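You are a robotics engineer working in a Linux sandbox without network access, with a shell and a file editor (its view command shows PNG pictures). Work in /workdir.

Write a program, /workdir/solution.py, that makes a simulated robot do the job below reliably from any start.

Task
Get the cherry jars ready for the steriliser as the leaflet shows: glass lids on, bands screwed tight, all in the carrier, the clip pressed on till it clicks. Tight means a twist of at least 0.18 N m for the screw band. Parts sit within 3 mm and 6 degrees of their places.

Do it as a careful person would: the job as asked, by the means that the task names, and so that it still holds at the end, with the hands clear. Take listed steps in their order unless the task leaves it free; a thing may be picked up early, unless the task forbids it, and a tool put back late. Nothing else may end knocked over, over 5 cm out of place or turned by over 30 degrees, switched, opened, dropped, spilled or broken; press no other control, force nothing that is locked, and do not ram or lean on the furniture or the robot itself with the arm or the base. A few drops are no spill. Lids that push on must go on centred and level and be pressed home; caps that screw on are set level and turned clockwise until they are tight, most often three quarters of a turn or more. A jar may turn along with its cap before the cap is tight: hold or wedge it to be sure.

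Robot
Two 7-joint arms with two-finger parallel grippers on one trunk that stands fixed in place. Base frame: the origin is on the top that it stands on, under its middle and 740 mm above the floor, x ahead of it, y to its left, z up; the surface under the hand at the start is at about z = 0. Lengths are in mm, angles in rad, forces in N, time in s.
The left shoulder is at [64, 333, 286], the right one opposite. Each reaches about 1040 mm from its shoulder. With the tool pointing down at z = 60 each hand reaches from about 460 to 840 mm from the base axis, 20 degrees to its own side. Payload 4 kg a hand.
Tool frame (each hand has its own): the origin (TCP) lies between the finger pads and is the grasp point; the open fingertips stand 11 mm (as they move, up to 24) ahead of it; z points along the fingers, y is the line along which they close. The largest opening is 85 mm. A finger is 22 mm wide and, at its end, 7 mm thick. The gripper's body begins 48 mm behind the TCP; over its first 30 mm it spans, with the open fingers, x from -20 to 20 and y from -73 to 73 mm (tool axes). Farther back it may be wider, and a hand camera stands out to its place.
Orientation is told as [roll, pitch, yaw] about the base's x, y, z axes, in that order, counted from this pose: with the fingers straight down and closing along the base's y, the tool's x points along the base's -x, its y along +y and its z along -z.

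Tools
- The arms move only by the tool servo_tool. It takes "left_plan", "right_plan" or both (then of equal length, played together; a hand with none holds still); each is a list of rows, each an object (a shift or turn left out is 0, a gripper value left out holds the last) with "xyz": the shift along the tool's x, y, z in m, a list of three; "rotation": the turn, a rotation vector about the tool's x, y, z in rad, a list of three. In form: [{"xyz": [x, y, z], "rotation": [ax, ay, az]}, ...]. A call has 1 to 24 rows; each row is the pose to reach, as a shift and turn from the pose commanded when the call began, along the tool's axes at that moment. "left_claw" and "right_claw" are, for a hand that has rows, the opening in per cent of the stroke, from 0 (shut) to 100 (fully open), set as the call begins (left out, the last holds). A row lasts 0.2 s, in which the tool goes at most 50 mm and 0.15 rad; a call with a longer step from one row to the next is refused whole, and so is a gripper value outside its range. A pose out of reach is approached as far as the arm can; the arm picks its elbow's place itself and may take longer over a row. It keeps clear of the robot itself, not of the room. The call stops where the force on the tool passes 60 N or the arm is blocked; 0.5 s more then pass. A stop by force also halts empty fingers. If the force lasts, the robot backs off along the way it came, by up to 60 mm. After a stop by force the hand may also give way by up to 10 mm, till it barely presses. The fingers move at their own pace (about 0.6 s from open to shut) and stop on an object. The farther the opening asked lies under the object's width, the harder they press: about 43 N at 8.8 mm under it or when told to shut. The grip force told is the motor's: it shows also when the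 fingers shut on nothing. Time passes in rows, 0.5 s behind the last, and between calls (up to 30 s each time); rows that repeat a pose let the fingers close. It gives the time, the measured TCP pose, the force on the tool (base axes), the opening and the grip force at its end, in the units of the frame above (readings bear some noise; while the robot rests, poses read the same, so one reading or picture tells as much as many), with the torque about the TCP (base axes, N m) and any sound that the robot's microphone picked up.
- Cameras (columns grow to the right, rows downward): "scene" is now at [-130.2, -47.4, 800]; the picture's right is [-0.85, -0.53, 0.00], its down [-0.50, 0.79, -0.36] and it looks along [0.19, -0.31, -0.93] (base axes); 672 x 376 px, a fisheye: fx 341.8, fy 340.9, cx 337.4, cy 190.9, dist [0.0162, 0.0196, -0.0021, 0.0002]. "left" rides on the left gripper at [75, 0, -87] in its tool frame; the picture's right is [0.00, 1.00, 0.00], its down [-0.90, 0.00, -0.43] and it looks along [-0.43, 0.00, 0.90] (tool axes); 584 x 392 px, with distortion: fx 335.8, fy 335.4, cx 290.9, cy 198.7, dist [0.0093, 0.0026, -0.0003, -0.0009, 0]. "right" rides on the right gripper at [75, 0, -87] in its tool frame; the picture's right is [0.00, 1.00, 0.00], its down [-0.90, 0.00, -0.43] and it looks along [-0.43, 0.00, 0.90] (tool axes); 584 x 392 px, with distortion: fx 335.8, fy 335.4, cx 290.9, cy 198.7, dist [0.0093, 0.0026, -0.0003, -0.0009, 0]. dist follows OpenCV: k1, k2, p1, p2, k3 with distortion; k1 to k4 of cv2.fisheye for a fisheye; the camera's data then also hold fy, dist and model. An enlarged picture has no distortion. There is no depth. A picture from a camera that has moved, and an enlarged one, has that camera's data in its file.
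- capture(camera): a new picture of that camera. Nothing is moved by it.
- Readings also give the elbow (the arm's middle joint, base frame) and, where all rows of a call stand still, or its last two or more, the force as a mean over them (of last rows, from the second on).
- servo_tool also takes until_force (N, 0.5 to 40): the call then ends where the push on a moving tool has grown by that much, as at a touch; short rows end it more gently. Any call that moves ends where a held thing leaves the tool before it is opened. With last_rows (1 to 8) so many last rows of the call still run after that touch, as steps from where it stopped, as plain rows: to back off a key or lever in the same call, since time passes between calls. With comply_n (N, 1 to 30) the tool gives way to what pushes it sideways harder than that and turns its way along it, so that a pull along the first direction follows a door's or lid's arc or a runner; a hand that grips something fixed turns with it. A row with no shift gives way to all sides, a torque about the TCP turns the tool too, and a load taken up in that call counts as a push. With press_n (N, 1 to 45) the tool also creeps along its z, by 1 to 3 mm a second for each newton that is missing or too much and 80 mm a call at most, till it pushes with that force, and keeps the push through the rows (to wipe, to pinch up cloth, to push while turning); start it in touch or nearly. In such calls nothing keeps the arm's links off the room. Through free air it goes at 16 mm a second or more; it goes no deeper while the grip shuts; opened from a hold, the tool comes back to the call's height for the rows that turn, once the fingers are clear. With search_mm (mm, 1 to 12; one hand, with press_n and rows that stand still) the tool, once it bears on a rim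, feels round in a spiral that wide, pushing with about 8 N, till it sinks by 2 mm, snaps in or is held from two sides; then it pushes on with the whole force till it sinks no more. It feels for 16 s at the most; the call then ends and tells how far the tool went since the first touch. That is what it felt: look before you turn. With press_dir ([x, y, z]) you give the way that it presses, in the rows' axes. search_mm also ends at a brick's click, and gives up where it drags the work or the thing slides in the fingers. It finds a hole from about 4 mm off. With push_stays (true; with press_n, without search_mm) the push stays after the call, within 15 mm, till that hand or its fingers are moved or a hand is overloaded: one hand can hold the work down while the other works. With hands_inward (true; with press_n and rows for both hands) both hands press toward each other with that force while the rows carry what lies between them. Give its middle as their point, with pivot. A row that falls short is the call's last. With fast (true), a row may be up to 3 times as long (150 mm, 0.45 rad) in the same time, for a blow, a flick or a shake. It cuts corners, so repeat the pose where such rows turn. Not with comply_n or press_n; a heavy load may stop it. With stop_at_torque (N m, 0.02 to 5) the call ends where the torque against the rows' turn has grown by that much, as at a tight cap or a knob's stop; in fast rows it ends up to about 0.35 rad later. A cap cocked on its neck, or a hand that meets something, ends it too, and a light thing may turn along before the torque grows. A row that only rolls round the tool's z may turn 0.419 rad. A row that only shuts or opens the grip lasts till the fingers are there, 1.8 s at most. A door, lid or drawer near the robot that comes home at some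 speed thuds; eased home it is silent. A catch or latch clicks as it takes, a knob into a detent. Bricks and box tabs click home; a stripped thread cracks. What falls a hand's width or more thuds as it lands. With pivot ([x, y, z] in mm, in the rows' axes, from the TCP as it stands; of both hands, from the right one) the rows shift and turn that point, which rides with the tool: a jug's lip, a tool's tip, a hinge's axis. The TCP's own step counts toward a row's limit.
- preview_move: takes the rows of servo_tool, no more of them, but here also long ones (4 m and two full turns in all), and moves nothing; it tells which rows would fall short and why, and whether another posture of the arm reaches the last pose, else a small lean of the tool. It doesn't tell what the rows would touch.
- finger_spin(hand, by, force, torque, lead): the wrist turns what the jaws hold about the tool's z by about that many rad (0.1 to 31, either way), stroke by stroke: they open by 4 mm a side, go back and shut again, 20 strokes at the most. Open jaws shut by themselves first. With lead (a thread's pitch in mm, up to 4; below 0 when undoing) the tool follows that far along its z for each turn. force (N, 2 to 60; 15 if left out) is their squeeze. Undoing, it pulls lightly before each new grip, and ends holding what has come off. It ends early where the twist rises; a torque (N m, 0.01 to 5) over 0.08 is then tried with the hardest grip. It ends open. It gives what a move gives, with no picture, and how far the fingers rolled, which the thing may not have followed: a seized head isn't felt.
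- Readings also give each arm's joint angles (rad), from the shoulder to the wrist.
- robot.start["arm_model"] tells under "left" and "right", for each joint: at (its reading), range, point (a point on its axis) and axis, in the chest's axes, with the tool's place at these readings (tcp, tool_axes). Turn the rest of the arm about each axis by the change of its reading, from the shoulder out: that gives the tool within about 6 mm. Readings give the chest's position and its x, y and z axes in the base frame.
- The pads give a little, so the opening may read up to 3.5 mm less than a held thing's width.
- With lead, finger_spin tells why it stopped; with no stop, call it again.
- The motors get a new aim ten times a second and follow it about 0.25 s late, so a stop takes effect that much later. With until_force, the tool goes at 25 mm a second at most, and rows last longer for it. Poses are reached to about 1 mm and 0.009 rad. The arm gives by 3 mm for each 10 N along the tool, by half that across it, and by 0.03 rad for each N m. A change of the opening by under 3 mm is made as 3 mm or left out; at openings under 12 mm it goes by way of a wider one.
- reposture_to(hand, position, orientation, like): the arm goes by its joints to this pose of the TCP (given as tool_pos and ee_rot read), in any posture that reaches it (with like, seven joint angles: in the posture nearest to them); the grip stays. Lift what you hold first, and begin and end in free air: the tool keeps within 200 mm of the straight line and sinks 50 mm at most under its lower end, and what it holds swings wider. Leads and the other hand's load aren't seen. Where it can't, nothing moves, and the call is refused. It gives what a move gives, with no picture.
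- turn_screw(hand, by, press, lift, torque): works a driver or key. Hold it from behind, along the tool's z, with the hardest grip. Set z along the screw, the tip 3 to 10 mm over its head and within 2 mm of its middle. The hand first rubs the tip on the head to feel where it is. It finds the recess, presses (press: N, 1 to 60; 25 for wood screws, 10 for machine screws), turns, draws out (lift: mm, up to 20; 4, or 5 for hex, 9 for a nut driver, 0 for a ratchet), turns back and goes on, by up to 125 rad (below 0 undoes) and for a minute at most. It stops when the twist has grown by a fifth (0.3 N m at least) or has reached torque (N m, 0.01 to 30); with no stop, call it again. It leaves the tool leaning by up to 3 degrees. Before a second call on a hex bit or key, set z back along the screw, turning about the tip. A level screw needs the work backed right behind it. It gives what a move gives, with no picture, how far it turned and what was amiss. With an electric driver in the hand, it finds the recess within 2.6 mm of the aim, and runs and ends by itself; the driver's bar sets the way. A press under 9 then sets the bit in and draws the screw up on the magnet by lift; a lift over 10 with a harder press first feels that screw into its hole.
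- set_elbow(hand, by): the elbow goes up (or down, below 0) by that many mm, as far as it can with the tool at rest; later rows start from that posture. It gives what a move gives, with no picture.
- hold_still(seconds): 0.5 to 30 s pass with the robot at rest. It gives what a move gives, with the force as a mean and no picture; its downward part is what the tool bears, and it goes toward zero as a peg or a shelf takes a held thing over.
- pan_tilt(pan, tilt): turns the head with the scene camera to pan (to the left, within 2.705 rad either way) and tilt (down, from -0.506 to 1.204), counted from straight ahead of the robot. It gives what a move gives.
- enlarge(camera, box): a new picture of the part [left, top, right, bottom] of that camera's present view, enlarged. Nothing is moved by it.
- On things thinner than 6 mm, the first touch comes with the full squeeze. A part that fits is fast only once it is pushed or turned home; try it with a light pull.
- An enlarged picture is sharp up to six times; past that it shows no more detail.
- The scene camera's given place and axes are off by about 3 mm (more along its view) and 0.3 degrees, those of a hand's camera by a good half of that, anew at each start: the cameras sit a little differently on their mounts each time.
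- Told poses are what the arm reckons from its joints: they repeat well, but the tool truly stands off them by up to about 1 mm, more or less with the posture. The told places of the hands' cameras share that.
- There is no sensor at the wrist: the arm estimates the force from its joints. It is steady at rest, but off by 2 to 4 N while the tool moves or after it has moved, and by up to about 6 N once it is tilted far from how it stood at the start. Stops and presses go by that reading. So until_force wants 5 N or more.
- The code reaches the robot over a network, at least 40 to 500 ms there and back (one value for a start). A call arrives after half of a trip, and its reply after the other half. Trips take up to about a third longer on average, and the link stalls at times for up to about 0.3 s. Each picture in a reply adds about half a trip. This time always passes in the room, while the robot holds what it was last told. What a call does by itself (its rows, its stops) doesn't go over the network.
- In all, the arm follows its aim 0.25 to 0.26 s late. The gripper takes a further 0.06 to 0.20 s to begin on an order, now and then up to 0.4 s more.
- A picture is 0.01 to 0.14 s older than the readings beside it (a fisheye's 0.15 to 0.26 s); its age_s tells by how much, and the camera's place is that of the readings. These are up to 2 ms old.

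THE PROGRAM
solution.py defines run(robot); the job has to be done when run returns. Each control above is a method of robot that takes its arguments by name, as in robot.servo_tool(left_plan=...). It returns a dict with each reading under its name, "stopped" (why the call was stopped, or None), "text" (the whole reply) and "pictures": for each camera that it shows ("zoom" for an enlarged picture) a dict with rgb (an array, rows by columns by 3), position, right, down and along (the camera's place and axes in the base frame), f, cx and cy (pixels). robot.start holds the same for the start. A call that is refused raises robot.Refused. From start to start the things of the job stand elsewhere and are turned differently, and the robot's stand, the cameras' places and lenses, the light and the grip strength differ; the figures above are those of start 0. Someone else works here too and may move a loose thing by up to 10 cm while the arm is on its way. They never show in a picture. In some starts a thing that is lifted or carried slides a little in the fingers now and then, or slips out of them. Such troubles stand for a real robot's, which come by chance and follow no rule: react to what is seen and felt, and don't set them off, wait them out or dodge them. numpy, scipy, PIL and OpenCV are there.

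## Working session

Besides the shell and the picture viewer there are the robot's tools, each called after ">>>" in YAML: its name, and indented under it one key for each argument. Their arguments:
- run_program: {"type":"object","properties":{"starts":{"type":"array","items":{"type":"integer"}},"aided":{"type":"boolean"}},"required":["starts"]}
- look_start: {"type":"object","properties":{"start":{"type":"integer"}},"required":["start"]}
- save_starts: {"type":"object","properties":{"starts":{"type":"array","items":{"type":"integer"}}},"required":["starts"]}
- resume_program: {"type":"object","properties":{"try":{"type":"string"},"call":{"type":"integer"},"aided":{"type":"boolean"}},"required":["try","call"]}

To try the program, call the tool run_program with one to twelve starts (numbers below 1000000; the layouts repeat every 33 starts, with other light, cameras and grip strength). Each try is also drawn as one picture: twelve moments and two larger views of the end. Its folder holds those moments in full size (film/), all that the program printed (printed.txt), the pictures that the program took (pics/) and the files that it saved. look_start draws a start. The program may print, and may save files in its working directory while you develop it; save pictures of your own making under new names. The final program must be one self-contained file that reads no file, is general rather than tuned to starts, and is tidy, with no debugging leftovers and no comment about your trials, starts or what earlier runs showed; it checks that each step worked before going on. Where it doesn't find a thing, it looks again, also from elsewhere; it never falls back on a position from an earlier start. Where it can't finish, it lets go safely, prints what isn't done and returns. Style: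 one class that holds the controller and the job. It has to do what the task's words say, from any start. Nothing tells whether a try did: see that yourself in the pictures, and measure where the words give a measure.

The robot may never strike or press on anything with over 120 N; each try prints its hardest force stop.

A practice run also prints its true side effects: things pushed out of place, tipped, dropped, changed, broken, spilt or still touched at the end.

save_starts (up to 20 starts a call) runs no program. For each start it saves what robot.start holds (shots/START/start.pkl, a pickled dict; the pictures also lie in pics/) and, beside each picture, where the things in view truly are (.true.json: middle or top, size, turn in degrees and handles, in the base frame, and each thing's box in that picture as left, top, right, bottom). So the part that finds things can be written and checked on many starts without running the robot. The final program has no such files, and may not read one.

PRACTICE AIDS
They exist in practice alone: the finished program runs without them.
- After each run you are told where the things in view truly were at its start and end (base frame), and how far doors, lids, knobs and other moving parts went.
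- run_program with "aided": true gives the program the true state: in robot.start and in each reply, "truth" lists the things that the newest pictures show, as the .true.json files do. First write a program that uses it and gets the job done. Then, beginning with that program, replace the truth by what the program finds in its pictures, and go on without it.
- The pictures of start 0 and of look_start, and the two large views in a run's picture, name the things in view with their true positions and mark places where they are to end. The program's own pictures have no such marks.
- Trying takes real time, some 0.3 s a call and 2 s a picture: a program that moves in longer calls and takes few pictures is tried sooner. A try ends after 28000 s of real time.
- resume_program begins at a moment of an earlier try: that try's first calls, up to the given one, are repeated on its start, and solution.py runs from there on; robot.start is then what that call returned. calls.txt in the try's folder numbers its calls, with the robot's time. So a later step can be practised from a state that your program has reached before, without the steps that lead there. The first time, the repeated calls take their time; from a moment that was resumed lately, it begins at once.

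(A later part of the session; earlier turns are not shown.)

View /workdir/dev/t.jpg

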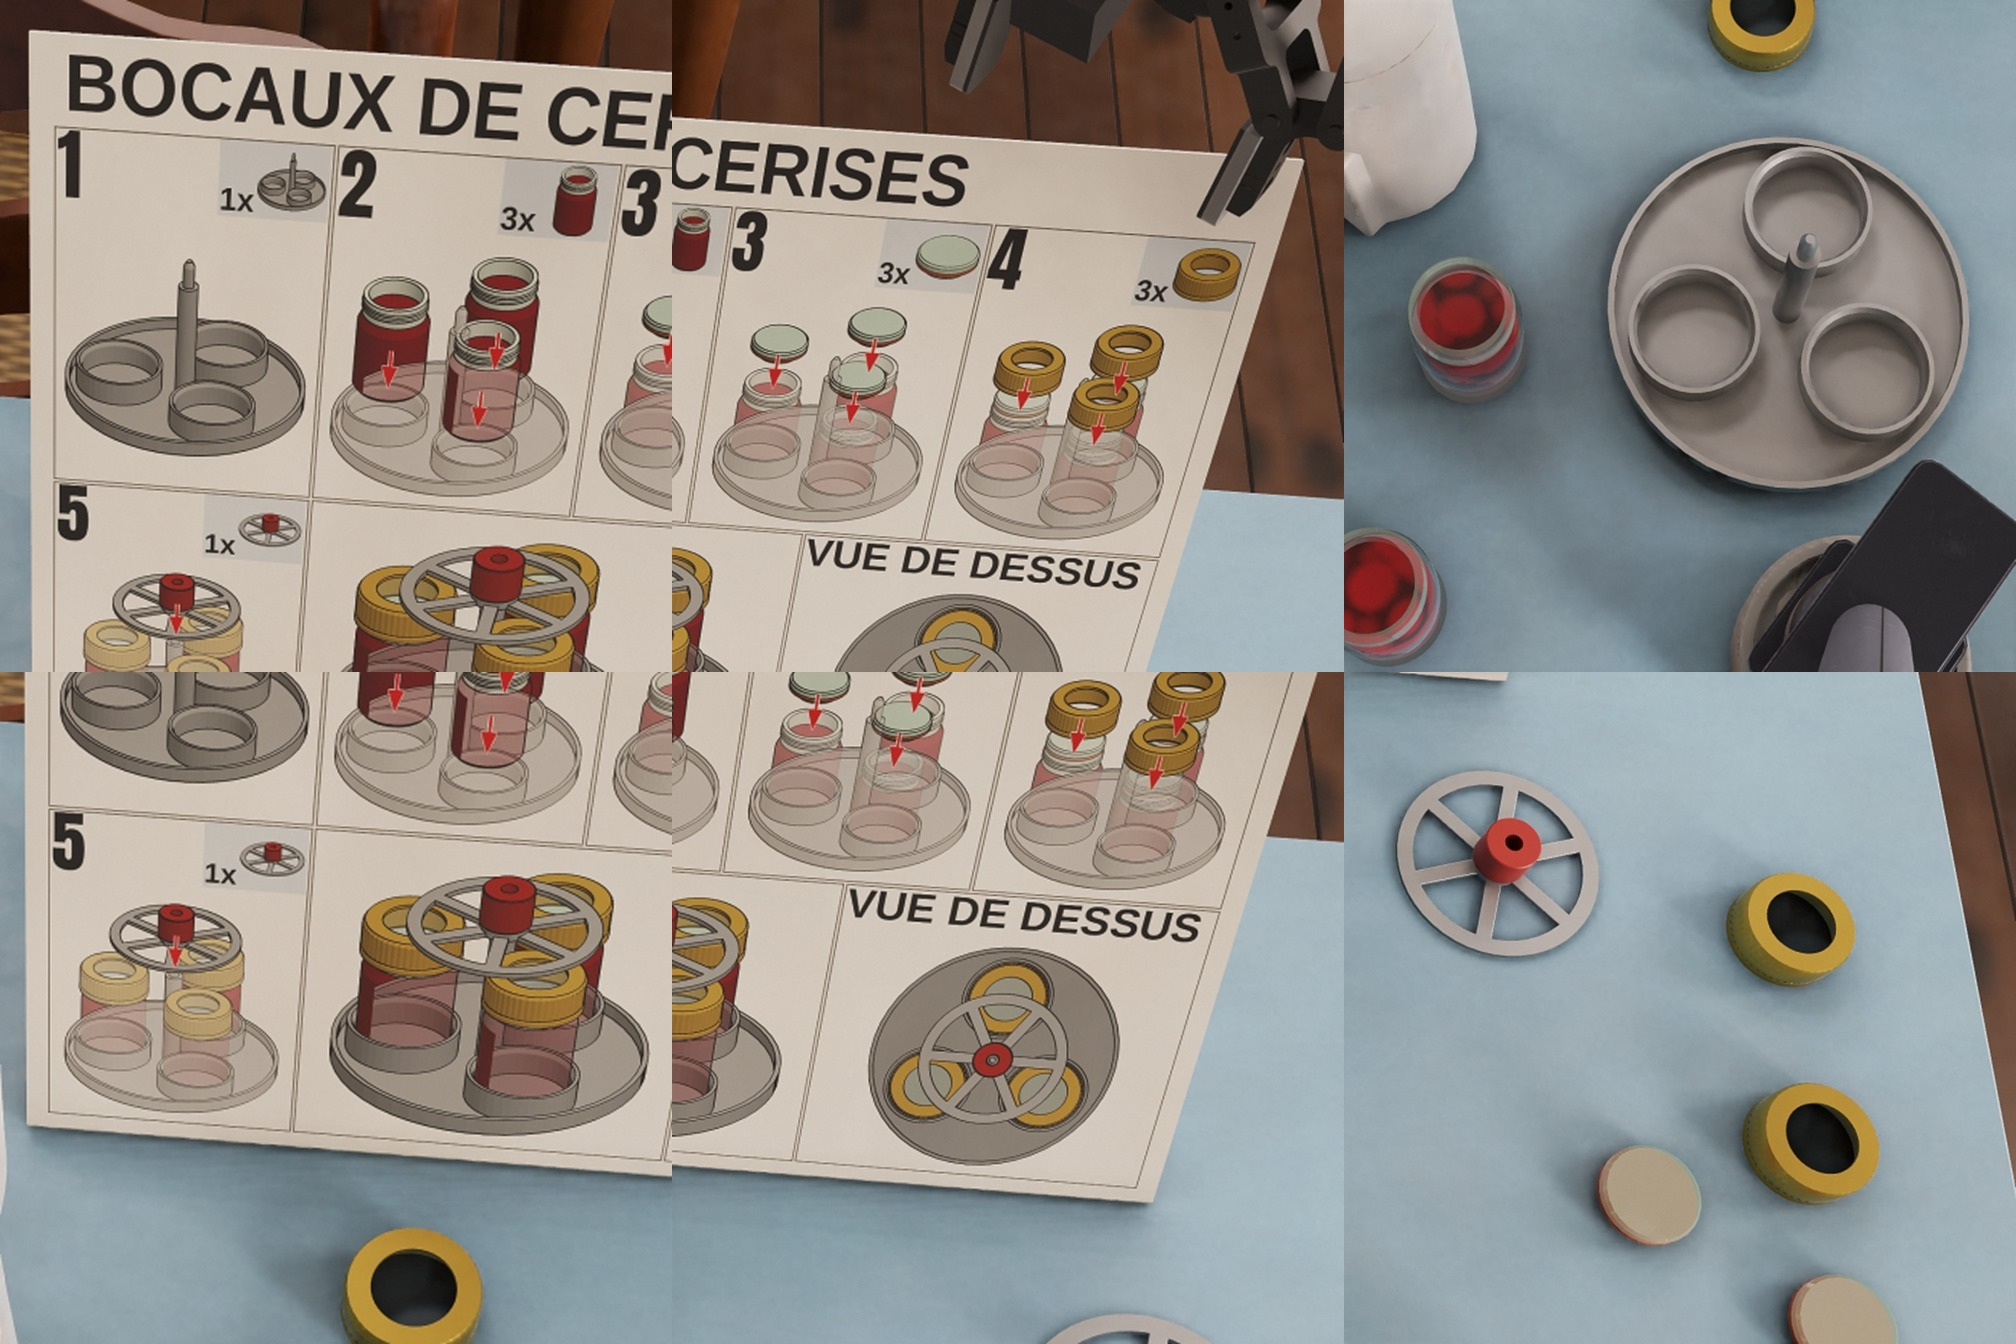

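View /workdir/runs/004_start4/film.png

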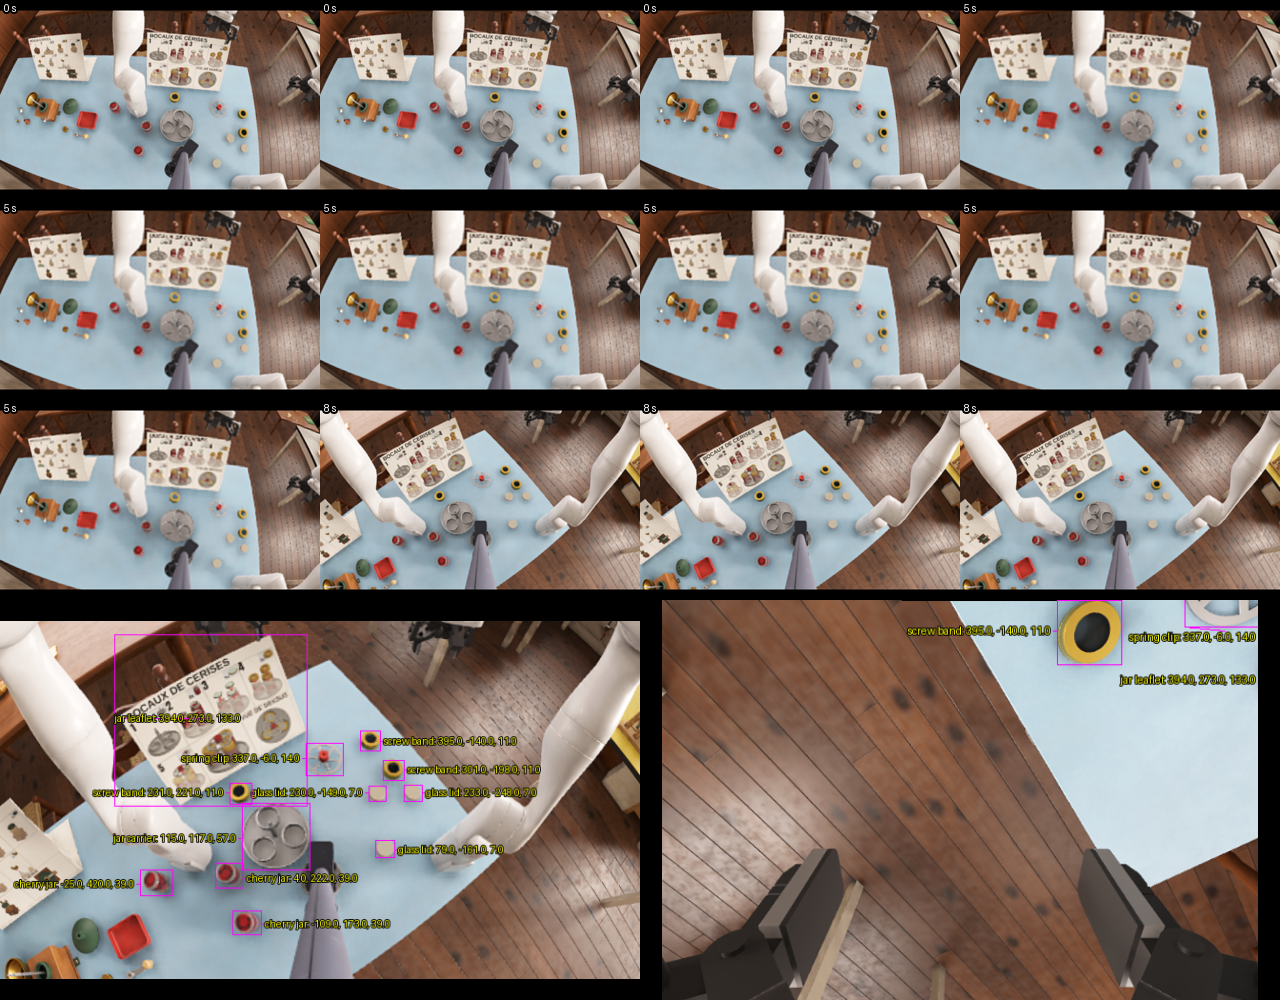

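```bash
cd /workdir
cat > dev/lib.py <<'E'
import numpy as np, cv2, pickle, json
from scipy.spatial.transform import Rotation as Rot
R0=np.diag([-1.,1,-1])
def rz(a): return Rot.from_rotvec([0,0,a]).as_matrix()
def ry(a): return Rot.from_rotvec([0,a,0]).as_matrix()
def down(yaw,lean=0): return rz(yaw)@ry(lean)@R0
class B:
    def __init__(s,robot):
        s.r=robot; s.s=dict(robot.start); s.n=0
    def up(s,r):
        s.s.update({k:v for k,v in r.items() if k!='pictures'}); return r
    def pose(s,h): return np.array(s.s[h+'_tool_pos'],float), Rot.from_euler('xyz',s.s[h+'_ee_rot']).as_matrix()@R0
    def show(s,h,tag=''):
        print(tag,'t',s.s['time'],h,s.s[h+'_tool_pos'],s.s[h+'_ee_rot'],'F',s.s[h+'_force'],'T',s.s[h+'_wrist_torque'],'w',s.s[h+'_width'],s.s[h+'_gripper_force'],'q',s.s[h+'_joint angles'],'stop',s.s['stopped'], s.extra())
    def extra(s):
        return [l for l in s.s['text'].split('\n') if not l.startswith(('left_','right_','time','chest','head','left joints','right joints'))]
    def move(s,h,p=None,R=None,step=35,astep=0.12,claw=None,hold=0,turn=None,**kw):
        p0,Ra=s.pose(h)
        p=p0 if p is None else np.array(p,float); R=Ra if R is None else R
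        w=Rot.from_matrix(Ra.T@R).as_rotvec()
        if turn is not None: w=np.array([0,0,turn])
        n=int(max(1,np.ceil(np.linalg.norm(p-p0)/step),np.ceil(np.linalg.norm(w)/astep)))
        P=[(p0+(p-p0)*(i+1)/n,Ra@Rot.from_rotvec(w*(i+1)/n).as_matrix()) for i in range(n)]
        P+=[P[-1]]*hold
        while P:
            c,P=P[:24],P[24:]
            p0,Ra=s.pose(h)
            rows=[{'xyz':list(map(float,Ra.T@(a-p0)/1000)),'rotation':list(map(float,Rot.from_matrix(Ra.T@b).as_rotvec()))} for a,b in c]
            a={h+'_plan':rows}
            if claw is not None: a[h+'_claw']=claw
            r=s.up(s.r.servo_tool(**a,**kw))
            if r['stopped']: break
        return r
    def grip(s,h,mm):
        return s.up(s.r.servo_tool(**{h+'_plan':[{'xyz':[0,0,0]}],h+'_claw':float(np.clip(mm/0.85,0,100))}))
    def things(s,name): return [t for t in s.s['truth'] if t['name']==name]
    def save(s,name,pic):
        cv2.imwrite(name+'.png',pic['rgb'][:,:,::-1])
        pickle.dump({'pic':pic,'s':{k:v for k,v in s.s.items() if k!='pictures'}},open(name+'.pkl','wb'))
    def cap(s,cam,name):
        r=s.r.capture(camera=cam); s.s['truth']=r.get('truth'); s.save(name,r['pictures'][cam]); return r['pictures'][cam]
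    def zoom(s,h,c,rad,name):
        p,R=s.pose(h); cp=p+R@[75,0,-87]; d=R.T@(np.array(c)-cp)
        al=d@[-0.43,0,0.903]; u=290.9+335.8*d[1]/al; v=198.7+335.4*(d@[-0.903,0,-0.43])/al; k=335.8*rad/al
        box=[int(max(0,u-k)),int(max(0,v-k)),int(min(584,u+k)),int(min(392,v+k))]
        r=s.r.enlarge(camera=h,box=box); s.s['truth']=r.get('truth'); s.save(name,r['pictures']['zoom']); return r['pictures']['zoom']
E
cat > dev/mk.sh <<'E'
#!/bin/bash
cat /workdir/dev/lib.py - > /workdir/solution.py
E
chmod +x dev/mk.sh; dev/mk.sh <<'E'
def run(robot):
    b=B(robot)
    print(json.dumps(robot.start['truth'])[:600])
    h='right'
    # start 16: lid[315,-317] band[316,-160] clip[497,-89] carrier[276,61] jar[270,236]
    b.move('left',[420,330,395]); b.show('left')
    for n,c,rad in [('lid',[315,-317,7],40),('band',[316,-160,10],45),('clip',[497,-89,14],70)]:
        b.move(h,[c[0]-20,c[1],200],down(0)); b.move(h,[c[0]-20,c[1],100],down(0)); b.show(h,n)
        b.cap(h,n+'_full'); b.zoom(h,c,rad,n+'_top')
        b.move(h,[c[0]-20,c[1],200],down(0))
    b.move(h,[250,61,220],down(0)); b.show(h); b.cap(h,'car_full'); b.zoom(h,[276,61,30],110,'car_top')
    b.move(h,[300,-250,300],down(0))
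    h='left'
    b.move(h,[450,167,300],down(0)); b.move(h,[440,167,160],down(0)); b.show(h); b.cap(h,'jar_full'); b.zoom(h,[470,167,55],60,'jar_top')
    b.move(h,[420,330,350])
    h='right'
    # side views
    b.move(h,[420,-206,250],down(0,-0.8)); b.show(h)
    b.move(h,[450,-206,75],down(0,-0.8)); b.show(h); b.cap(h,'side_full'); b.zoom(h,[529,-206,7],36,'lid_side'); b.zoom(h,[497,-89,14],70,'clip_side')
    b.move(h,[400,-206,250],down(0,-0.8))
    b.move(h,[276,-100,250],down(1.57,-0.8)); b.show(h)
    b.move(h,[276,-80,110],down(1.57,-0.8)); b.show(h); b.cap(h,'car_side_full'); b.zoom(h,[276,61,50],100,'car_side');b.zoom(h,[276,61,100],30,'post_side'); b.zoom(h,[270,236,39],50,'jar_side')
    b.move(h,[276,-100,250],down(1.57,-0.8))
    b.move(h,[316,-250,250],down(1.57,-0.8))
    b.move(h,[316,-250,80],down(1.57,-0.8)); b.show(h); b.zoom(h,[316,-160,10],40,'band_side')
    b.move(h,[316,-250,250],down(1.57,-0.8))
E
```

```text
(no output)
```

>>> run_program:
  starts: [16]
  aided: true

```text
start 16: the program crashed; ended at 52 s after 35 calls; force stops 0; side effects: none; picture: runs/005_start16/film.png
truly, at the start (base frame, mm): jar carrier middle [276.0, 61.0, 57.0], turned 98.0 degrees; cherry jar middle [443.0, 331.0, 39.0], turned -89.0 degrees; glass lid middle [172.0, -122.0, 7.0], turned 107.0 degrees; cherry jar middle [470.0, 167.0, 39.0], turned -63.0 degrees; glass lid middle [315.0, -317.0, 7.0], turned 79.0 degrees; cherry jar middle [270.0, 236.0, 39.0], turned -13.0 degrees; glass lid middle [529.0, -206.0, 7.0], turned 113.0 degrees; screw band middle [500.0, 70.0, 11.0], turned 111.0 degrees; screw band middle [316.0, -160.0, 11.0], turned 83.0 degrees; screw band middle [207.0, -294.0, 11.0], turned -73.0 degrees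; spring clip middle [497.0, -89.0, 14.0], turned -80.0 degrees; jar leaflet middle [650.0, 119.0, 133.0], turned -82.0 degrees
truly, at the end (base frame, mm): jar carrier middle [276.0, 61.0, 57.0], turned 98.0 degrees; cherry jar middle [443.0, 331.0, 39.0], turned -89.0 degrees; glass lid middle [172.0, -122.0, 7.0], turned 107.0 degrees; cherry jar middle [470.0, 167.0, 39.0], turned -63.0 degrees; glass lid middle [315.0, -317.0, 7.0], turned 79.0 degrees; cherry jar middle [270.0, 236.0, 39.0], turned -13.0 degrees; glass lid middle [529.0, -206.0, 7.0], turned 113.0 degrees; screw band middle [500.0, 70.0, 11.0], turned 111.0 degrees; screw band middle [316.0, -160.0, 11.0], turned 83.0 degrees; screw band middle [207.0, -294.0, 11.0], turned -73.0 degrees; spring clip middle [497.0, -89.0, 14.0], turned -80.0 degrees; jar leaflet middle [650.0, 119.0, 133.0], turned -82.0 degrees
.574] stop None ['right hand out of reach, approached as far as the arm can: row 4 (row 4: joint 1 at its end (1 is at the shoulder); short by 30.0 mm and 0.0 rad)']
 t 31.6 left [440.5, 166.8, 160.2] [0.0, 0.002, 0.0] F [-0.5, 1.1, 0.9] T [-0.16, -0.1, 0.03] w 85.1 0.2 q [-0.021, 0.499, -0.6, 1.824, 0.344, 0.927, 2.409] stop None []
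 t 37.6 right [419.9, -206.8, 250.3] [-0.007, -0.798, 0.002] F [1.6, -1.5, 1.5] T [0.18, 0.22, 0.05] w 85.1 0.1 q [2.44, -0.536, 1.25, 2.505, 1.517, 1.203, 1.037] stop None []
 t 44.4 right [427.7, -205.8, 208.5] [-0.004, -0.796, 0.0] F [0.1, -1.6, 3.1] T [0.24, 0.27, 0.04] w 85.1 0.1 q [-0.054, 0.195, -0.85, 2.525, 1.822, 0.674, 0.747] stop None ['right hand out of reach, approached as far as the arm can: row 2 (row 2: joint 4 at its end (1 is at the shoulder); short by 18.0 mm and 0.0 rad)']
 t 49.7 right [390.2, -197.7, 250.6] [0.002, -0.803, 0.121] F [2.4, -2.4, 0.5] T [0.31, 0.18, 0.17] w 85.1 0.0 q [-0.579, -0.288, -1.016, 2.532, 1.473, 0.035, 1.288] stop None ['right hand out of reach, approached as far as the arm can: row 2 (row 2: joint 4 at its end (1 is at the shoulder); short by 10.0 mm and 0.105 rad)']
 t 51.2 right [390.1, -195.8, 250.2] [0.005, -0.798, 0.138] F [1.3, -0.8, 2.4] T [0.15, 0.3, 0.03] w 85.1 0.1 q [-0.569, -0.281, -0.997, 2.532, 1.445, 0.019, 1.339] stop None ['right hand out of reach, approached as far as the arm can: row 1 (row 1: joint 4 at its end (1 is at the shoulder); short by 15.0 mm and 0.105 rad)']
Traceback (most recent call last):
  File "solution.py", line 68, in run
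    b.move(h,[276,-80,110],down(1.57,-0.8)); b.show(h); b.cap(h,'car_side_full'); b.zoom(h,[276,61,50],100,'car_side');b.zoom(h,[276,61,100],30,'post_side'); b.zoom(h,[270,236,39],50,'jar_side')
                                                                                  ~~~~~~^^^^^^^^^^^^^^^^^^^^^^^^^^^^^^
  File "solution.py", line 46, in zoom
    r=s.r.enlarge(camera=h,box=box); s.s['truth']=r.get('truth'); s.save(name,r['pictures']['zoom']); return r['pictures']['zoom']
Refused: 843 is not a number from 0 to 584
```

```bash
cd /workdir; head -12 runs/005_start16/printed.txt | cut -c1-700; cat > dev/tile.py <<'E'
import sys,cv2,numpy as np
# tile.py cols size files...
c=int(sys.argv[1]); S=int(sys.argv[2]); ims=[]
L=[cv2.imread(f) for f in sys.argv[3:]]
H=max(int(round(S*i.shape[0]/i.shape[1])) for i in L)
for f,i in zip(sys.argv[3:],L):
    i=cv2.resize(i,(S,int(round(S*i.shape[0]/i.shape[1]))),interpolation=cv2.INTER_AREA); o=np.zeros((H,S,3),np.uint8); o[:i.shape[0]]=i
    cv2.putText(o,f.split('/')[-1][:-4],(3,14),0,0.5,(0,0,0),3);cv2.putText(o,f.split('/')[-1][:-4],(3,14),0,0.5,(0,255,255),1); ims.append(o)
while len(ims)%c: ims.append(ims[0]*0)
cv2.imwrite('/workdir/dev/t.jpg',np.vstack([np.hstack(ims[i:i+c]) for i in range(0,len(ims),c)]),[1,90])
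E
cd runs/005_start16; python3 ../../dev/tile.py 3 560 lid_top.png band_top.png clip_top.png car_top.png jar_top.png jar_full.png
```

```text
[{"name": "jar carrier", "centre": [276.0, 61.0, 57.0], "size": [174.0, 174.0, 113.0], "yaw": 98.0, "tilt": 0, "foot_top_z": [0.0, 113.0]}, {"name": "cherry jar", "centre": [443.0, 331.0, 39.0], "size": [52.0, 52.0, 78.0], "yaw": -89.0, "tilt": 0, "foot_top_z": [0.0, 78.0]}, {"name": "glass lid", "centre": [172.0, -122.0, 7.0], "size": [46.0, 46.0, 14.0], "yaw": 107.0, "tilt": 0, "foot_top_z": [0.0, 14.0]}, {"name": "cherry jar", "centre": [470.0, 167.0, 39.0], "size": [52.0, 52.0, 78.0], "yaw": -63.0, "tilt": 0, "foot_top_z": [0.0, 78.0]}, {"name": "glass lid", "centre": [315.0, -317.0, 7.0],
 t 2.9 left [419.6, 330.1, 394.3] [-0.002, -0.002, 0.0] F [0.2, 0.6, 0.0] T [-0.03, 0.09, 0.02] w 85.1 0.1 q [-0.489, 0.143, -0.574, 1.449, 0.077, 1.573, 3.061] stop None []
lid t 6.5 right [295.0, -317.8, 100.0] [-0.002, 0.002, 0.0] F [0.5, -0.6, 1.5] T [0.22, 0.14, 0.09] w 85.1 0.1 q [2.155, -0.705, 1.695, 2.485, 1.011, 0.864, 1.913] stop None []
band t 12.7 right [296.5, -159.5, 99.0] [0.005, -0.001, 0.0] F [0.7, -1.6, 1.8] T [0.33, 0.19, 0.02] w 85.1 0.1 q [2.892, -0.578, 2.03, 2.328, 0.836, 0.716, 1.66] stop None []
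clip t 19.1 right [477.0, -89.2, 100.4] [-0.002, 0.005, 0.0] F [-1.5, -1.6, 1.5] T [0.34, -0.19, -0.17] w 85.1 0.1 q [3.028, -0.892, 2.105, 1.698, 0.86, 1.082, 1.934] stop None []
 t 23.7 right [387.8, -30.5, 208.2] [0.0, -0.005, 0.0] F [1.0, -2.4, 0.4] T [0.4, 0.14, 0.03] w 85.1 0.0 q [3.063, -0.913, 1.616, 1.698, 0.925, 1.457, 1.574] stop None ['right hand out of reach, approached as far as the arm can: row 4 (row 4: joint 1 at its end (1 is at the shoulder); short by 30.0 mm and 0.0 rad)']
 t 31.6 left [440.5, 166.8, 160.2] [0.0, 0.002, 0.0] F [-0.5, 1.1, 0.9] T [-0.16, -0.1, 0.03] w 85.1 0.2 q [-0.021, 0.499, -0.6, 1.824, 0.344, 0.927, 2.409] stop None []
 t 37.6 right [419.9, -206.8, 250.3] [-0.007, -0.798, 0.002] F [1.6, -1.5, 1.5] T [0.18, 0.22, 0.05] w 85.1 0.1 q [2.44, -0.536, 1.25, 2.505, 1.517, 1.203, 1.037] stop None []
 t 44.4 right [427.7, -205.8, 208.5] [-0.004, -0.796, 0.0] F [0.1, -1.6, 3.1] T [0.24, 0.27, 0.04] w 85.1 0.1 q [-0.054, 0.195, -0.85, 2.525, 1.822, 0.674, 0.747] stop None ['right hand out of reach, approached as far as the arm can: row 2 (row 2: joint 4 at its end (1 is at the shoulder); short by 18.0 mm and 0.0 rad)']
 t 49.7 right [390.2, -197.7, 250.6] [0.002, -0.803, 0.121] F [2.4, -2.4, 0.5] T [0.31, 0.18, 0.17] w 85.1 0.0 q [-0.579, -0.288, -1.016, 2.532, 1.473, 0.035, 1.288] stop None ['right hand out of reach, approached as far as the arm can: row 2 (row 2: joint 4 at its end (1 is at the shoulder); short by 10.0 mm and 0.105 rad)']
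 t 51.2 right [390.1, -195.8, 250.2] [0.005, -0.798, 0.138] F [1.3, -0.8, 2.4] T [0.15, 0.3, 0.03] w 85.1 0.1 q [-0.569, -0.281, -0.997, 2.532, 1.445, 0.019, 1.339] stop None ['right hand out of reach, approached as far as the arm can: row 1 (row 1: joint 4 at its end (1 is at the shoulder); short by 15.0 mm and 0.105 rad)']
Traceback (most recent call last):
```

View /workdir/dev/t.jpg

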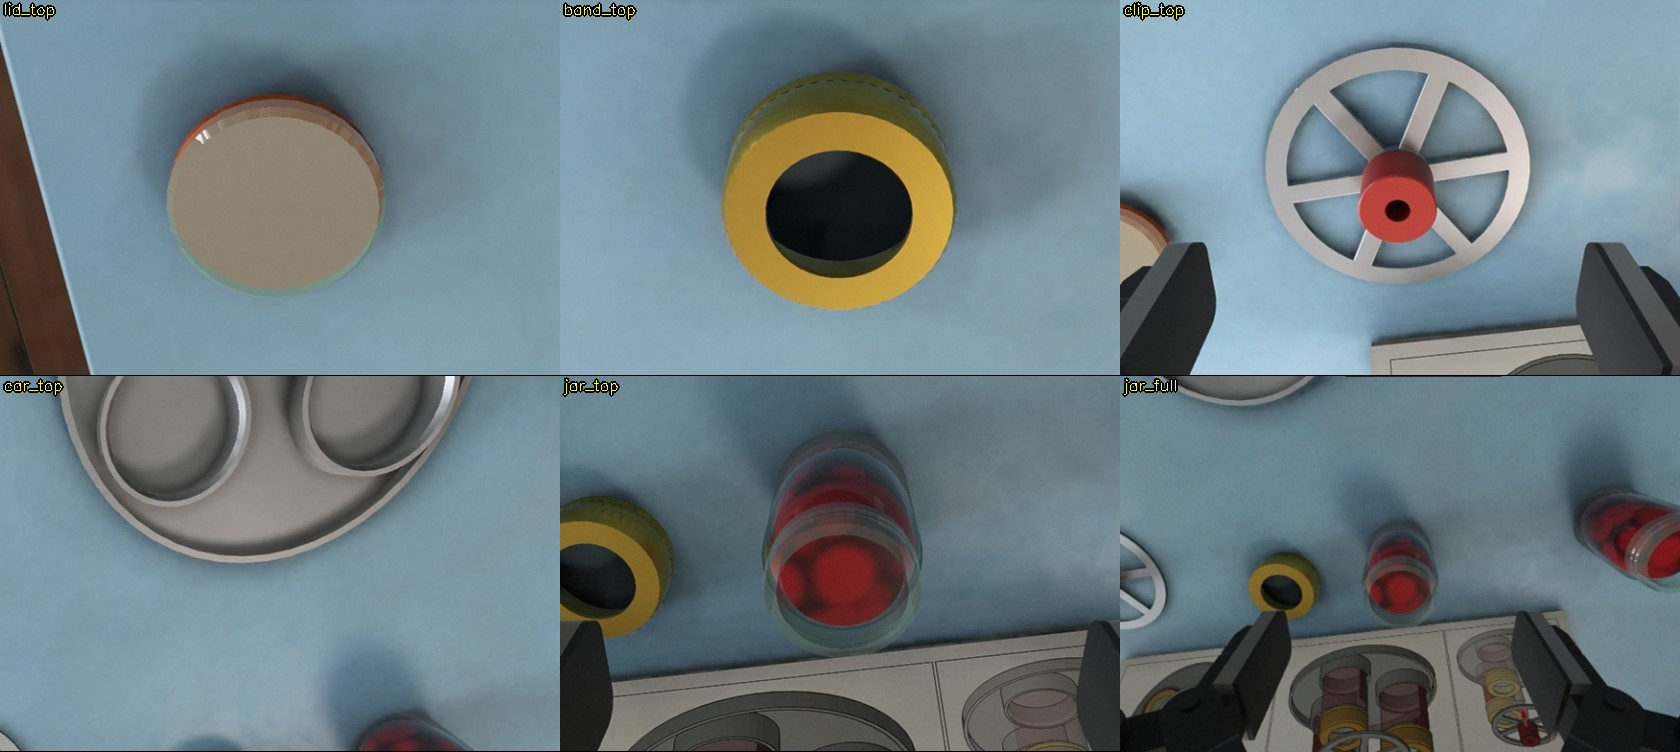

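```bash
cd /workdir; python3 - <<'E'
import pickle,numpy as np
from scipy.spatial.transform import Rotation as Rot
np.set_printoptions(precision=2,suppress=True,linewidth=200)
for s in range(33):
    d=pickle.load(open(f'shots/{s}/start.pkl','rb'))
    if s<33: print(s,np.array(d['left_joint angles']),np.array(d['right_joint angles']))
for s in [0,5,9]:
  d=pickle.load(open(f'shots/{s}/start.pkl','rb'))
  for h in ['left','right']:
    m=d['arm_model'][h]; P=np.array(m['point']); A=np.array(m['axis']); A/=np.linalg.norm(A,axis=1)[:,None]; t=np.array(m['tcp']); T=np.array(m['tool_axes']).T
    for j in range(7):
        R=Rot.from_rotvec(-A[j]*m['at'][j]).as_matrix()
        P[j+1:]=(P[j+1:]-P[j])@R.T+P[j]; A[j+1:]=A[j+1:]@R.T; t=R@(t-P[j])+P[j]; T=R@T
    print(h,P.ravel(),t,A.ravel().round(2),T.ravel().round(3))
E
```

```text
0 [ 0.91  0.48 -0.01  1.    0.    1.66  2.23] [ 0.    0.28  0.79  1.38 -0.2   1.56 -2.37]
1 [ 0.65  0.8  -0.04  0.58  0.03  1.77  2.48] [-0.49  0.34  0.28  1.42 -0.09  1.4  -2.37]
2 [ 0.73  0.54  0.04  0.95 -0.02  1.65  2.44] [ 0.63  0.14  1.08  1.71 -0.13  1.37 -2.67]
3 [ 0.76  0.62 -0.01  0.7   0.    1.83  2.38] [ 0.64  0.47  1.32  1.54 -0.45  1.48 -2.44]
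4 [-0.11  0.27 -0.68  1.46  0.17  1.47  2.57] [-0.62  0.56 -1.25  1.54  0.53  1.43  2.48]
5 [ 0.76  0.56  0.07  0.84 -0.04  1.73  2.44] [ 0.09  0.13  0.63  1.5  -0.08  1.53 -2.6 ]
6 [ 0.8   0.62  0.07  0.8  -0.04  1.73  2.39] [-2.27 -0.76 -1.22  1.75 -0.71  1.68 -2.06]
7 [-0.92  0.46 -1.38  1.59  0.45  1.46  2.65] [ 0.62  0.2  -0.07  1.38  0.01  1.56  2.45]
8 [ 0.38  0.65 -0.34  0.99  0.2   1.52  2.48] [ 2.07 -0.54  1.28  1.78  0.52  1.54  2.29]
9 [ 0.69  0.54 -0.01  0.84  0.01  1.76  2.44] [-0.04  0.12  0.48  1.65 -0.06  1.38 -2.61]
10 [ 0.26  0.22 -0.51  1.53  0.11  1.42  2.37] [ 1.84 -0.25  1.09  1.7   0.22  1.56  2.38]
11 [ 0.9   0.47 -0.01  1.04  0.    1.63  2.23] [ 0.06  0.29  0.76  1.42 -0.2   1.5  -2.45]
12 [ 0.79  0.6   0.07  0.81 -0.04  1.73  2.41] [-0.41  0.38  0.44  1.37 -0.16  1.42 -2.29]
13 [ 0.64  0.76  0.01  0.71 -0.    1.67  2.51] [-0.58  0.38  0.19  1.42 -0.07  1.35 -2.37]
14 [ 0.58  0.76 -0.15  0.77  0.1   1.62  2.46] [-0.24  0.07  0.38  1.59 -0.03  1.48 -2.52]
15 [ 0.8   0.65 -0.03  0.93  0.02  1.56  2.32] [ 0.38  0.21  0.98  1.62 -0.18  1.4  -2.52]
16 [ 0.59  0.46 -0.08  0.99  0.04  1.7   2.48] [ 1.99 -0.53  1.18  1.67  0.48  1.67  2.33]
17 [ 0.61  0.73 -0.01  0.7   0.    1.71  2.53] [ 0.55  0.35  1.15  1.52 -0.33  1.48 -2.53]
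18 [ 0.74  0.55  0.04  0.93 -0.02  1.67  2.44] [ 0.35  0.22  0.92  1.64 -0.18  1.37 -2.54]
19 [ 0.46  0.41 -0.23  1.09  0.09  1.65  2.48] [-0.8   0.61 -1.56  1.45  0.61  1.67  2.44]
20 [ 0.83  0.65  0.05  0.9  -0.03  1.59  2.35] [ 0.19  0.27  0.86  1.54 -0.21  1.42 -2.46]
21 [ 0.56  0.48 -0.17  1.06  0.08  1.61  2.43] [ 0.42  0.2   1.    1.57 -0.16  1.46 -2.56]
22 [-0.09  0.27 -0.65  1.5   0.16  1.43  2.58] [-0.3   0.18 -0.74  1.53  0.12  1.48  2.7 ]
23 [ 0.76  0.63 -0.05  0.77  0.03  1.74  2.35] [-0.55  0.39  0.2   1.41 -0.08  1.35 -2.39]
24 [ 0.77  0.64 -0.02  0.66  0.02  1.84  2.36] [-0.18  0.02  0.29  1.57 -0.01  1.55 -2.67]
25 [ 0.5   0.69 -0.19  0.8   0.12  1.67  2.5 ] [ 2.08 -0.54  1.29  1.77  0.52  1.54  2.29]
26 [ 0.15  0.41 -0.57  1.42  0.22  1.38  2.42] [-0.77  0.56 -1.43  1.52  0.56  1.53  2.49]
27 [ 0.94  0.48  0.05  1.13 -0.02  1.53  2.25] [ 0.33  0.23  0.9   1.68 -0.19  1.32 -2.53]
28 [ 0.81  0.65  0.05  0.72 -0.03  1.77  2.37] [ 0.46  0.23  1.09  1.47 -0.2   1.56 -2.52]
29 [ 0.76  0.61  0.03  0.72 -0.02  1.81  2.4 ] [ 1.74 -0.58  0.95  1.72  0.47  1.76  2.36]
30 [ 0.73  0.59 -0.04  0.8   0.02  1.75  2.38] [-0.12  0.29  0.55  1.48 -0.15  1.43 -2.47]
31 [ 0.83  0.65  0.05  0.97 -0.03  1.52  2.36] [-0.42  0.42  0.38  1.3  -0.15  1.44 -2.35]
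32 [ 0.57  0.49 -0.18  0.99  0.08  1.66  2.42] [ 2.13 -0.53  1.32  1.75  0.52  1.54  2.28]
left [  60.    330.   -128.3    59.97  335.34    0.     59.98  341.69  210.4    59.99  335.41  420.77   59.88  329.01  629.19   59.87  328.81  735.08   59.75  328.65  902.58] [  59.71  328.64 1044.58] [ 0.  0. -1.  0.  1.  0. -0. -0.  1.  0.  1.  0. -0. -0.  1.  0.  1.  0. -0. -0.  1.] [-1.  0. -0. -0. -1. -0. -0. -0.  1.]
right [  60.   -330.   -128.3    59.99 -335.4     0.     59.99 -341.79  210.39   60.02 -335.35  420.77   59.98 -328.94  629.18   59.98 -328.79  735.11   60.04 -328.62  902.61] [  60.07 -328.61 1044.61] [ 0.  0.  1. -0.  1.  0. -0. -0. -1. -0.  1.  0. -0. -0. -1.  0.  1. -0. -0. -0. -1.] [-1. -0.  0.  0. -1.  0.  0.  0.  1.]
left [  60.    330.   -128.3    60.02  335.38    0.     59.96  341.8   210.44   59.97  335.4   420.83   59.95  328.97  629.23   59.94  328.88  735.15   59.9   328.66  902.65] [  59.85  328.66 1044.65] [ 0.  0. -1. -0.  1.  0. -0. -0.  1. -0.  1.  0. -0. -0.  1.  0.  1.  0. -0.  0.  1.] [-1. -0. -0.  0. -1.  0. -0.  0.  1.]
right [  60.   -330.   -128.3    60.03 -335.42    0.     59.99 -341.71  210.41   60.01 -335.32  420.83   60.06 -329.02  629.28   60.07 -328.83  735.17   60.03 -328.65  902.67] [  59.95 -328.71 1044.67] [ 0.  0.  1. -0.  1.  0. -0.  0. -1.  0.  1.  0. -0.  0. -1.  0.  1.  0.  0.  0. -1.] [-1. -0. -0.  0. -1. -0. -0. -0.  1.]
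left [  60.    330.   -128.3    59.99  335.33    0.     59.97  341.76  210.42   59.97  335.41  420.82   60.08  328.97  629.27   60.06  328.8   735.22   60.1   328.63  902.72] [  60.09  328.58 1044.72] [ 0.  0. -1. -0.  1.  0.  0. -0.  1. -0.  1.  0.  0.  0.  1. -0.  1. -0.  0.  0.  1.] [-1.  0.  0. -0. -1.  0.  0.  0.  1.]
right [  60.   -330.   -128.3    60.   -335.4     0.     59.97 -341.78  210.37   59.96 -335.41  420.8    59.98 -328.94  629.23   59.98 -328.78  735.22   60.07 -328.6   902.62] [  60.11 -328.53 1044.72] [ 0.  0.  1.  0.  1.  0. -0. -0. -1. -0.  1. -0.  0. -0. -1. -0.  1. -0. -0. -0. -1.] [-1.  0.  0. -0. -1.  0.  0.  0.  1.]
```

```bash
cd /workdir; cat >> dev/lib.py <<'E'
class Arm:
    def __init__(s,m,chest):
        P=np.array(m['point'],float)+chest; A=np.array(m['axis'],float); A/=np.linalg.norm(A,axis=1)[:,None]; t=np.array(m['tcp'])+chest; T=np.array(m['tool_axes']).T
        for j in range(7):
            R=Rot.from_rotvec(-A[j]*m['at'][j]).as_matrix()
            P[j+1:]=(P[j+1:]-P[j])@R.T+P[j]; A[j+1:]=A[j+1:]@R.T; t=R@(t-P[j])+P[j]; T=R@T
        s.P,s.A,s.t,s.T=P,A,t,Rot.from_matrix(T).as_matrix(); s.lim=np.array(m['range']); s.sg=-np.sign(A[0,2])
    def fk(s,q):
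        R=np.eye(3); p=np.zeros(3); P=[];A=[]
        for j in range(7):
            P.append(R@s.P[j]+p); A.append(R@s.A[j])
            Rj=cv2.Rodrigues(s.A[j]*q[j])[0]
            p=p+R@(s.P[j]-Rj@s.P[j]); R=R@Rj
        return R@s.t+p,R@s.T,np.array(P),np.array(A)
    def jac(s,q):
        p,R,P,A=s.fk(q); return np.vstack([np.cross(A,p-P).T/1000,A.T])
    def ik(s,p,R,q,fix3=True):
        q=np.array(q,float)
        for i in range(100):
            a,b,P,A=s.fk(q); e=np.r_[(p-a)/1000,Rot.from_matrix(R@b.T).as_rotvec()]
            if np.linalg.norm(e)<1e-5: break
            J=s.jac(q)
            if fix3: J[:,2]=0
            d=J.T@np.linalg.solve(J@J.T+1e-4*np.eye(6),e); q+=d*min(1,0.3/np.abs(d).max())
        return q
    def up(s,p,R):
        p=np.array(p,float); w=p-R[:,2]*309.5-s.P[0]; az=np.arctan2(w[1],w[0]); yaw=np.arctan2(R[0,1]*-1,R[1,1])
        q7=(np.pi+s.sg*(az-yaw)+np.pi)%(2*np.pi)-np.pi
        return s.ik(p,R,[-s.sg*az,0.4,0,1.6,0,1.14,q7])
def _init(s,robot):
    s.r=robot; s.s=dict(robot.start); s.n=0
    if 'arm_model' in s.s: s.arm={h:Arm(s.s['arm_model'][h],np.array([0,0,285.8])) for h in ['left','right']}
    else:
        s.arm={}
        for h,g in [('left',1),('right',-1)]:
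            s.arm[h]=Arm(dict(point=[[60,330*g,-128.3],[60,335.4*g,0],[60,341.8*g,210.4],[60,335.4*g,420.8],[60,329*g,629.2],[60,328.8*g,735.1],[60,328.65*g,902.6]],tcp=[60,328.6*g,1044.6],axis=[[0,0,-g],[0,1,0],[0,0,g],[0,1,0],[0,0,g],[0,1,0],[0,0,g]],tool_axes=np.diag([-1.,-1,1]),at=[0]*7,range=[[-3,3]]*7),np.array([0,0,285.8]))
B.__init__=_init
def _rep(s,h,p,R,q=None):
    if q is None: q=s.arm[h].up(p,R)
    e=Rot.from_matrix(R@R0).as_euler('xyz')
    r=s.up(s.r.reposture_to(hand=h,position=list(map(float,p)),orientation=list(map(float,e)),like=list(map(float,q))))
    print('  want',np.round(q,3)); return r
B.rep=_rep
E
dev/mk.sh <<'E'
def run(robot):
    b=B(robot); log=[]
    b.move('left',[420,330,395]); b.show('left')
    b.rep('left',[200,700,400],down(np.pi*1.3)); b.show('left')
    h='right'
    b.rep(h,[450,-330,330],down(np.pi)); b.show(h)
    def L(tag):
        b.show(h,tag); log.append((tag,dict(b.s)))
    L('0')
    b.move(h,hold=20); L('hold')
    for z in [280,230,180,130]:
        b.move(h,[450,-330,z],down(np.pi)); L('z')
    b.move(h,[450,-330,250],down(np.pi)); L('zup')
    for y in [-250,-170,-90,-10,70,150]:
        b.move(h,[400,y,250],down(np.pi)); L('y')
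    for x in [300,200,150]:
        b.move(h,[x,100,250],down(np.pi)); L('x')
    b.cap(h,'mast1')
    for a in [0.5,1,1.5]:
        b.move(h,None,down(np.pi+a)); L('yaw')
    b.cap(h,'mast2')
    b.rep(h,[350,-200,330],down(np.pi)); L('rep')
    b.move(h,[250,-100,250],down(np.pi)); L('long')
    b.move(h,[450,-330,330],down(np.pi)); L('long')
    r=b.up(robot.set_elbow(hand=h,by=-50)); L('elb')
    b.move(h,[450,-330,230],down(np.pi)); L('long')
    r=b.up(robot.set_elbow(hand=h,by=300)); L('elb')
    for rows in [[{'xyz':[-0.2,0,0]},{'xyz':[-0.4,0,0]}],[{'xyz':[-0.2,-0.2,0]},{'xyz':[-0.4,-0.3,0]},{'xyz':[-0.5,-0.3,0]}],[{'xyz':[0.2,0,0]},{'xyz':[0.4,0,0]}]]:
        r=robot.preview_move(right_plan=rows); print({k:v for k,v in r.items() if k!='truth'})
    pickle.dump(log,open('log.pkl','wb'))
    # look at the mast from the front
    b.rep(h,[300,-100,330],down(np.pi-0.25,-0.5)); L('rep'); b.cap(h,'mast3')
    b.rep(h,[250,-230,330],down(np.pi-0.9,-0.0)); L('rep'); b.cap(h,'mast4')
E
```

```text
(no output)
```

>>> run_program:
  starts: [16]
  aided: true

```text
start 16: the program ran to its end; ended at 77 s after 36 calls; force stops 0; side effects: none; picture: runs/006_start16/film.png
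truly, at the start (base frame, mm): jar carrier middle [276.0, 61.0, 57.0], turned 98.0 degrees; cherry jar middle [443.0, 331.0, 39.0], turned -89.0 degrees; glass lid middle [172.0, -122.0, 7.0], turned 107.0 degrees; cherry jar middle [470.0, 167.0, 39.0], turned -63.0 degrees; glass lid middle [315.0, -317.0, 7.0], turned 79.0 degrees; cherry jar middle [270.0, 236.0, 39.0], turned -13.0 degrees; glass lid middle [529.0, -206.0, 7.0], turned 113.0 degrees; screw band middle [500.0, 70.0, 11.0], turned 111.0 degrees; screw band middle [316.0, -160.0, 11.0], turned 83.0 degrees; screw band middle [207.0, -294.0, 11.0], turned -73.0 degrees; spring clip middle [497.0, -89.0, 14.0], turned -80.0 degrees; jar leaflet middle [650.0, 119.0, 133.0], turned -82.0 degrees
truly, at the end (base frame, mm): jar carrier middle [276.0, 61.0, 57.0], turned 98.0 degrees; cherry jar middle [443.0, 331.0, 39.0], turned -89.0 degrees; glass lid middle [172.0, -122.0, 7.0], turned 107.0 degrees; cherry jar middle [470.0, 167.0, 39.0], turned -63.0 degrees; glass lid middle [315.0, -317.0, 7.0], turned 79.0 degrees; cherry jar middle [270.0, 236.0, 39.0], turned -13.0 degrees; glass lid middle [529.0, -206.0, 7.0], turned 113.0 degrees; screw band middle [500.0, 70.0, 11.0], turned 111.0 degrees; screw band middle [316.0, -160.0, 11.0], turned 83.0 degrees; screw band middle [207.0, -294.0, 11.0], turned -73.0 degrees; spring clip middle [497.0, -89.0, 14.0], turned -80.0 degrees; domed lid middle [292.0, 727.0, 18.0], turned -82.0 degrees; scrap dish middle [241.0, 579.0, 11.0], turned -82.0 degrees
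29.0] [-0.005, -0.002, -3.14] F [-0.7, 0.6, 1.9] T [0.01, -0.1, 0.03] w 85.1 0.0 q [0.106, 0.195, 0.143, 1.569, -0.033, 1.381, 0.042] stop None []
elb t 63.4 right [450.7, -330.0, 328.9] [-0.003, 0.0, -3.14] F [0.9, -1.3, 0.2] T [0.26, 0.16, -0.01] w 85.1 0.0 q [0.983, 0.508, 1.559, 1.595, -0.511, 1.546, 0.592] stop None []
long t 64.9 right [449.8, -330.6, 230.3] [-0.003, -0.002, -3.14] F [-1.1, -0.7, -0.2] T [0.22, -0.03, -0.05] w 85.1 0.1 q [0.923, 0.6, 1.45, 1.826, -0.625, 1.299, 0.698] stop None []
elb t 67.3 right [449.9, -330.7, 230.4] [-0.003, 0.0, -3.14] F [-1.1, -0.2, 0.0] T [0.19, -0.07, 0.0] w 85.1 0.0 q [0.562, 0.319, 0.747, 1.817, -0.246, 1.1, 0.274] stop None ['right hand out of reach, approached as far as the arm can: row 1']
{'stopped': None, 'text': "right hand would fall short: row 2 (row 2: the arm would meet the robot's body; short by 110.0 mm and 0.0 rad; no clear posture reaches the last pose from here)", 'right hand would fall short': "row 2 (row 2: the arm would meet the robot's body; short by 110.0 mm and 0.0 rad; no clear posture reaches the last pose from here)", 'pictures': {}}
{'stopped': None, 'text': "right hand would fall short: row 3 (row 3: the arm would meet the robot's body; short by 62.0 mm and 0.0 rad; no clear posture reaches the last pose from here)", 'right hand would fall short': "row 3 (row 3: the arm would meet the robot's body; short by 62.0 mm and 0.0 rad; no clear posture reaches the last pose from here)", 'pictures': {}}
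{'stopped': None, 'text': 'right hand would fall short: row 2 (row 2: joint 4 at its end (1 is at the shoulder); short by 99.0 mm and 0.0 rad; no clear posture reaches the last pose from here; it does with the tool turned by [0.0, -0.524, 0.0] rad about the base axes)', 'right hand would fall short': 'row 2 (row 2: joint 4 at its end (1 is at the shoulder); short by 99.0 mm and 0.0 rad; no clear posture reaches the last pose from here; it does with the tool turned by [0.0, -0.524, 0.0] rad about the base axes)', 'pictures': {}}
  want [ 0.463  0.306  0.     1.539 -0.321  1.681 -0.686]
rep t 72.3 right [299.8, -99.9, 329.9] [0.0, -0.497, 2.894] F [0.3, -1.0, 0.5] T [0.2, 0.16, -0.17] w 85.1 0.0 q [0.459, 0.307, -0.009, 1.539, -0.318, 1.679, -0.689] stop None []
  want [ 0.479 -0.227  0.     1.978  0.     1.391 -1.378]
rep t 75.9 right [249.8, -230.2, 330.0] [0.0, 0.0, 2.24] F [1.2, 0.2, -0.4] T [0.04, 0.31, -0.05] w 85.1 0.1 q [0.463, -0.227, -0.01, 1.977, -0.002, 1.391, -1.375] stop None []
```

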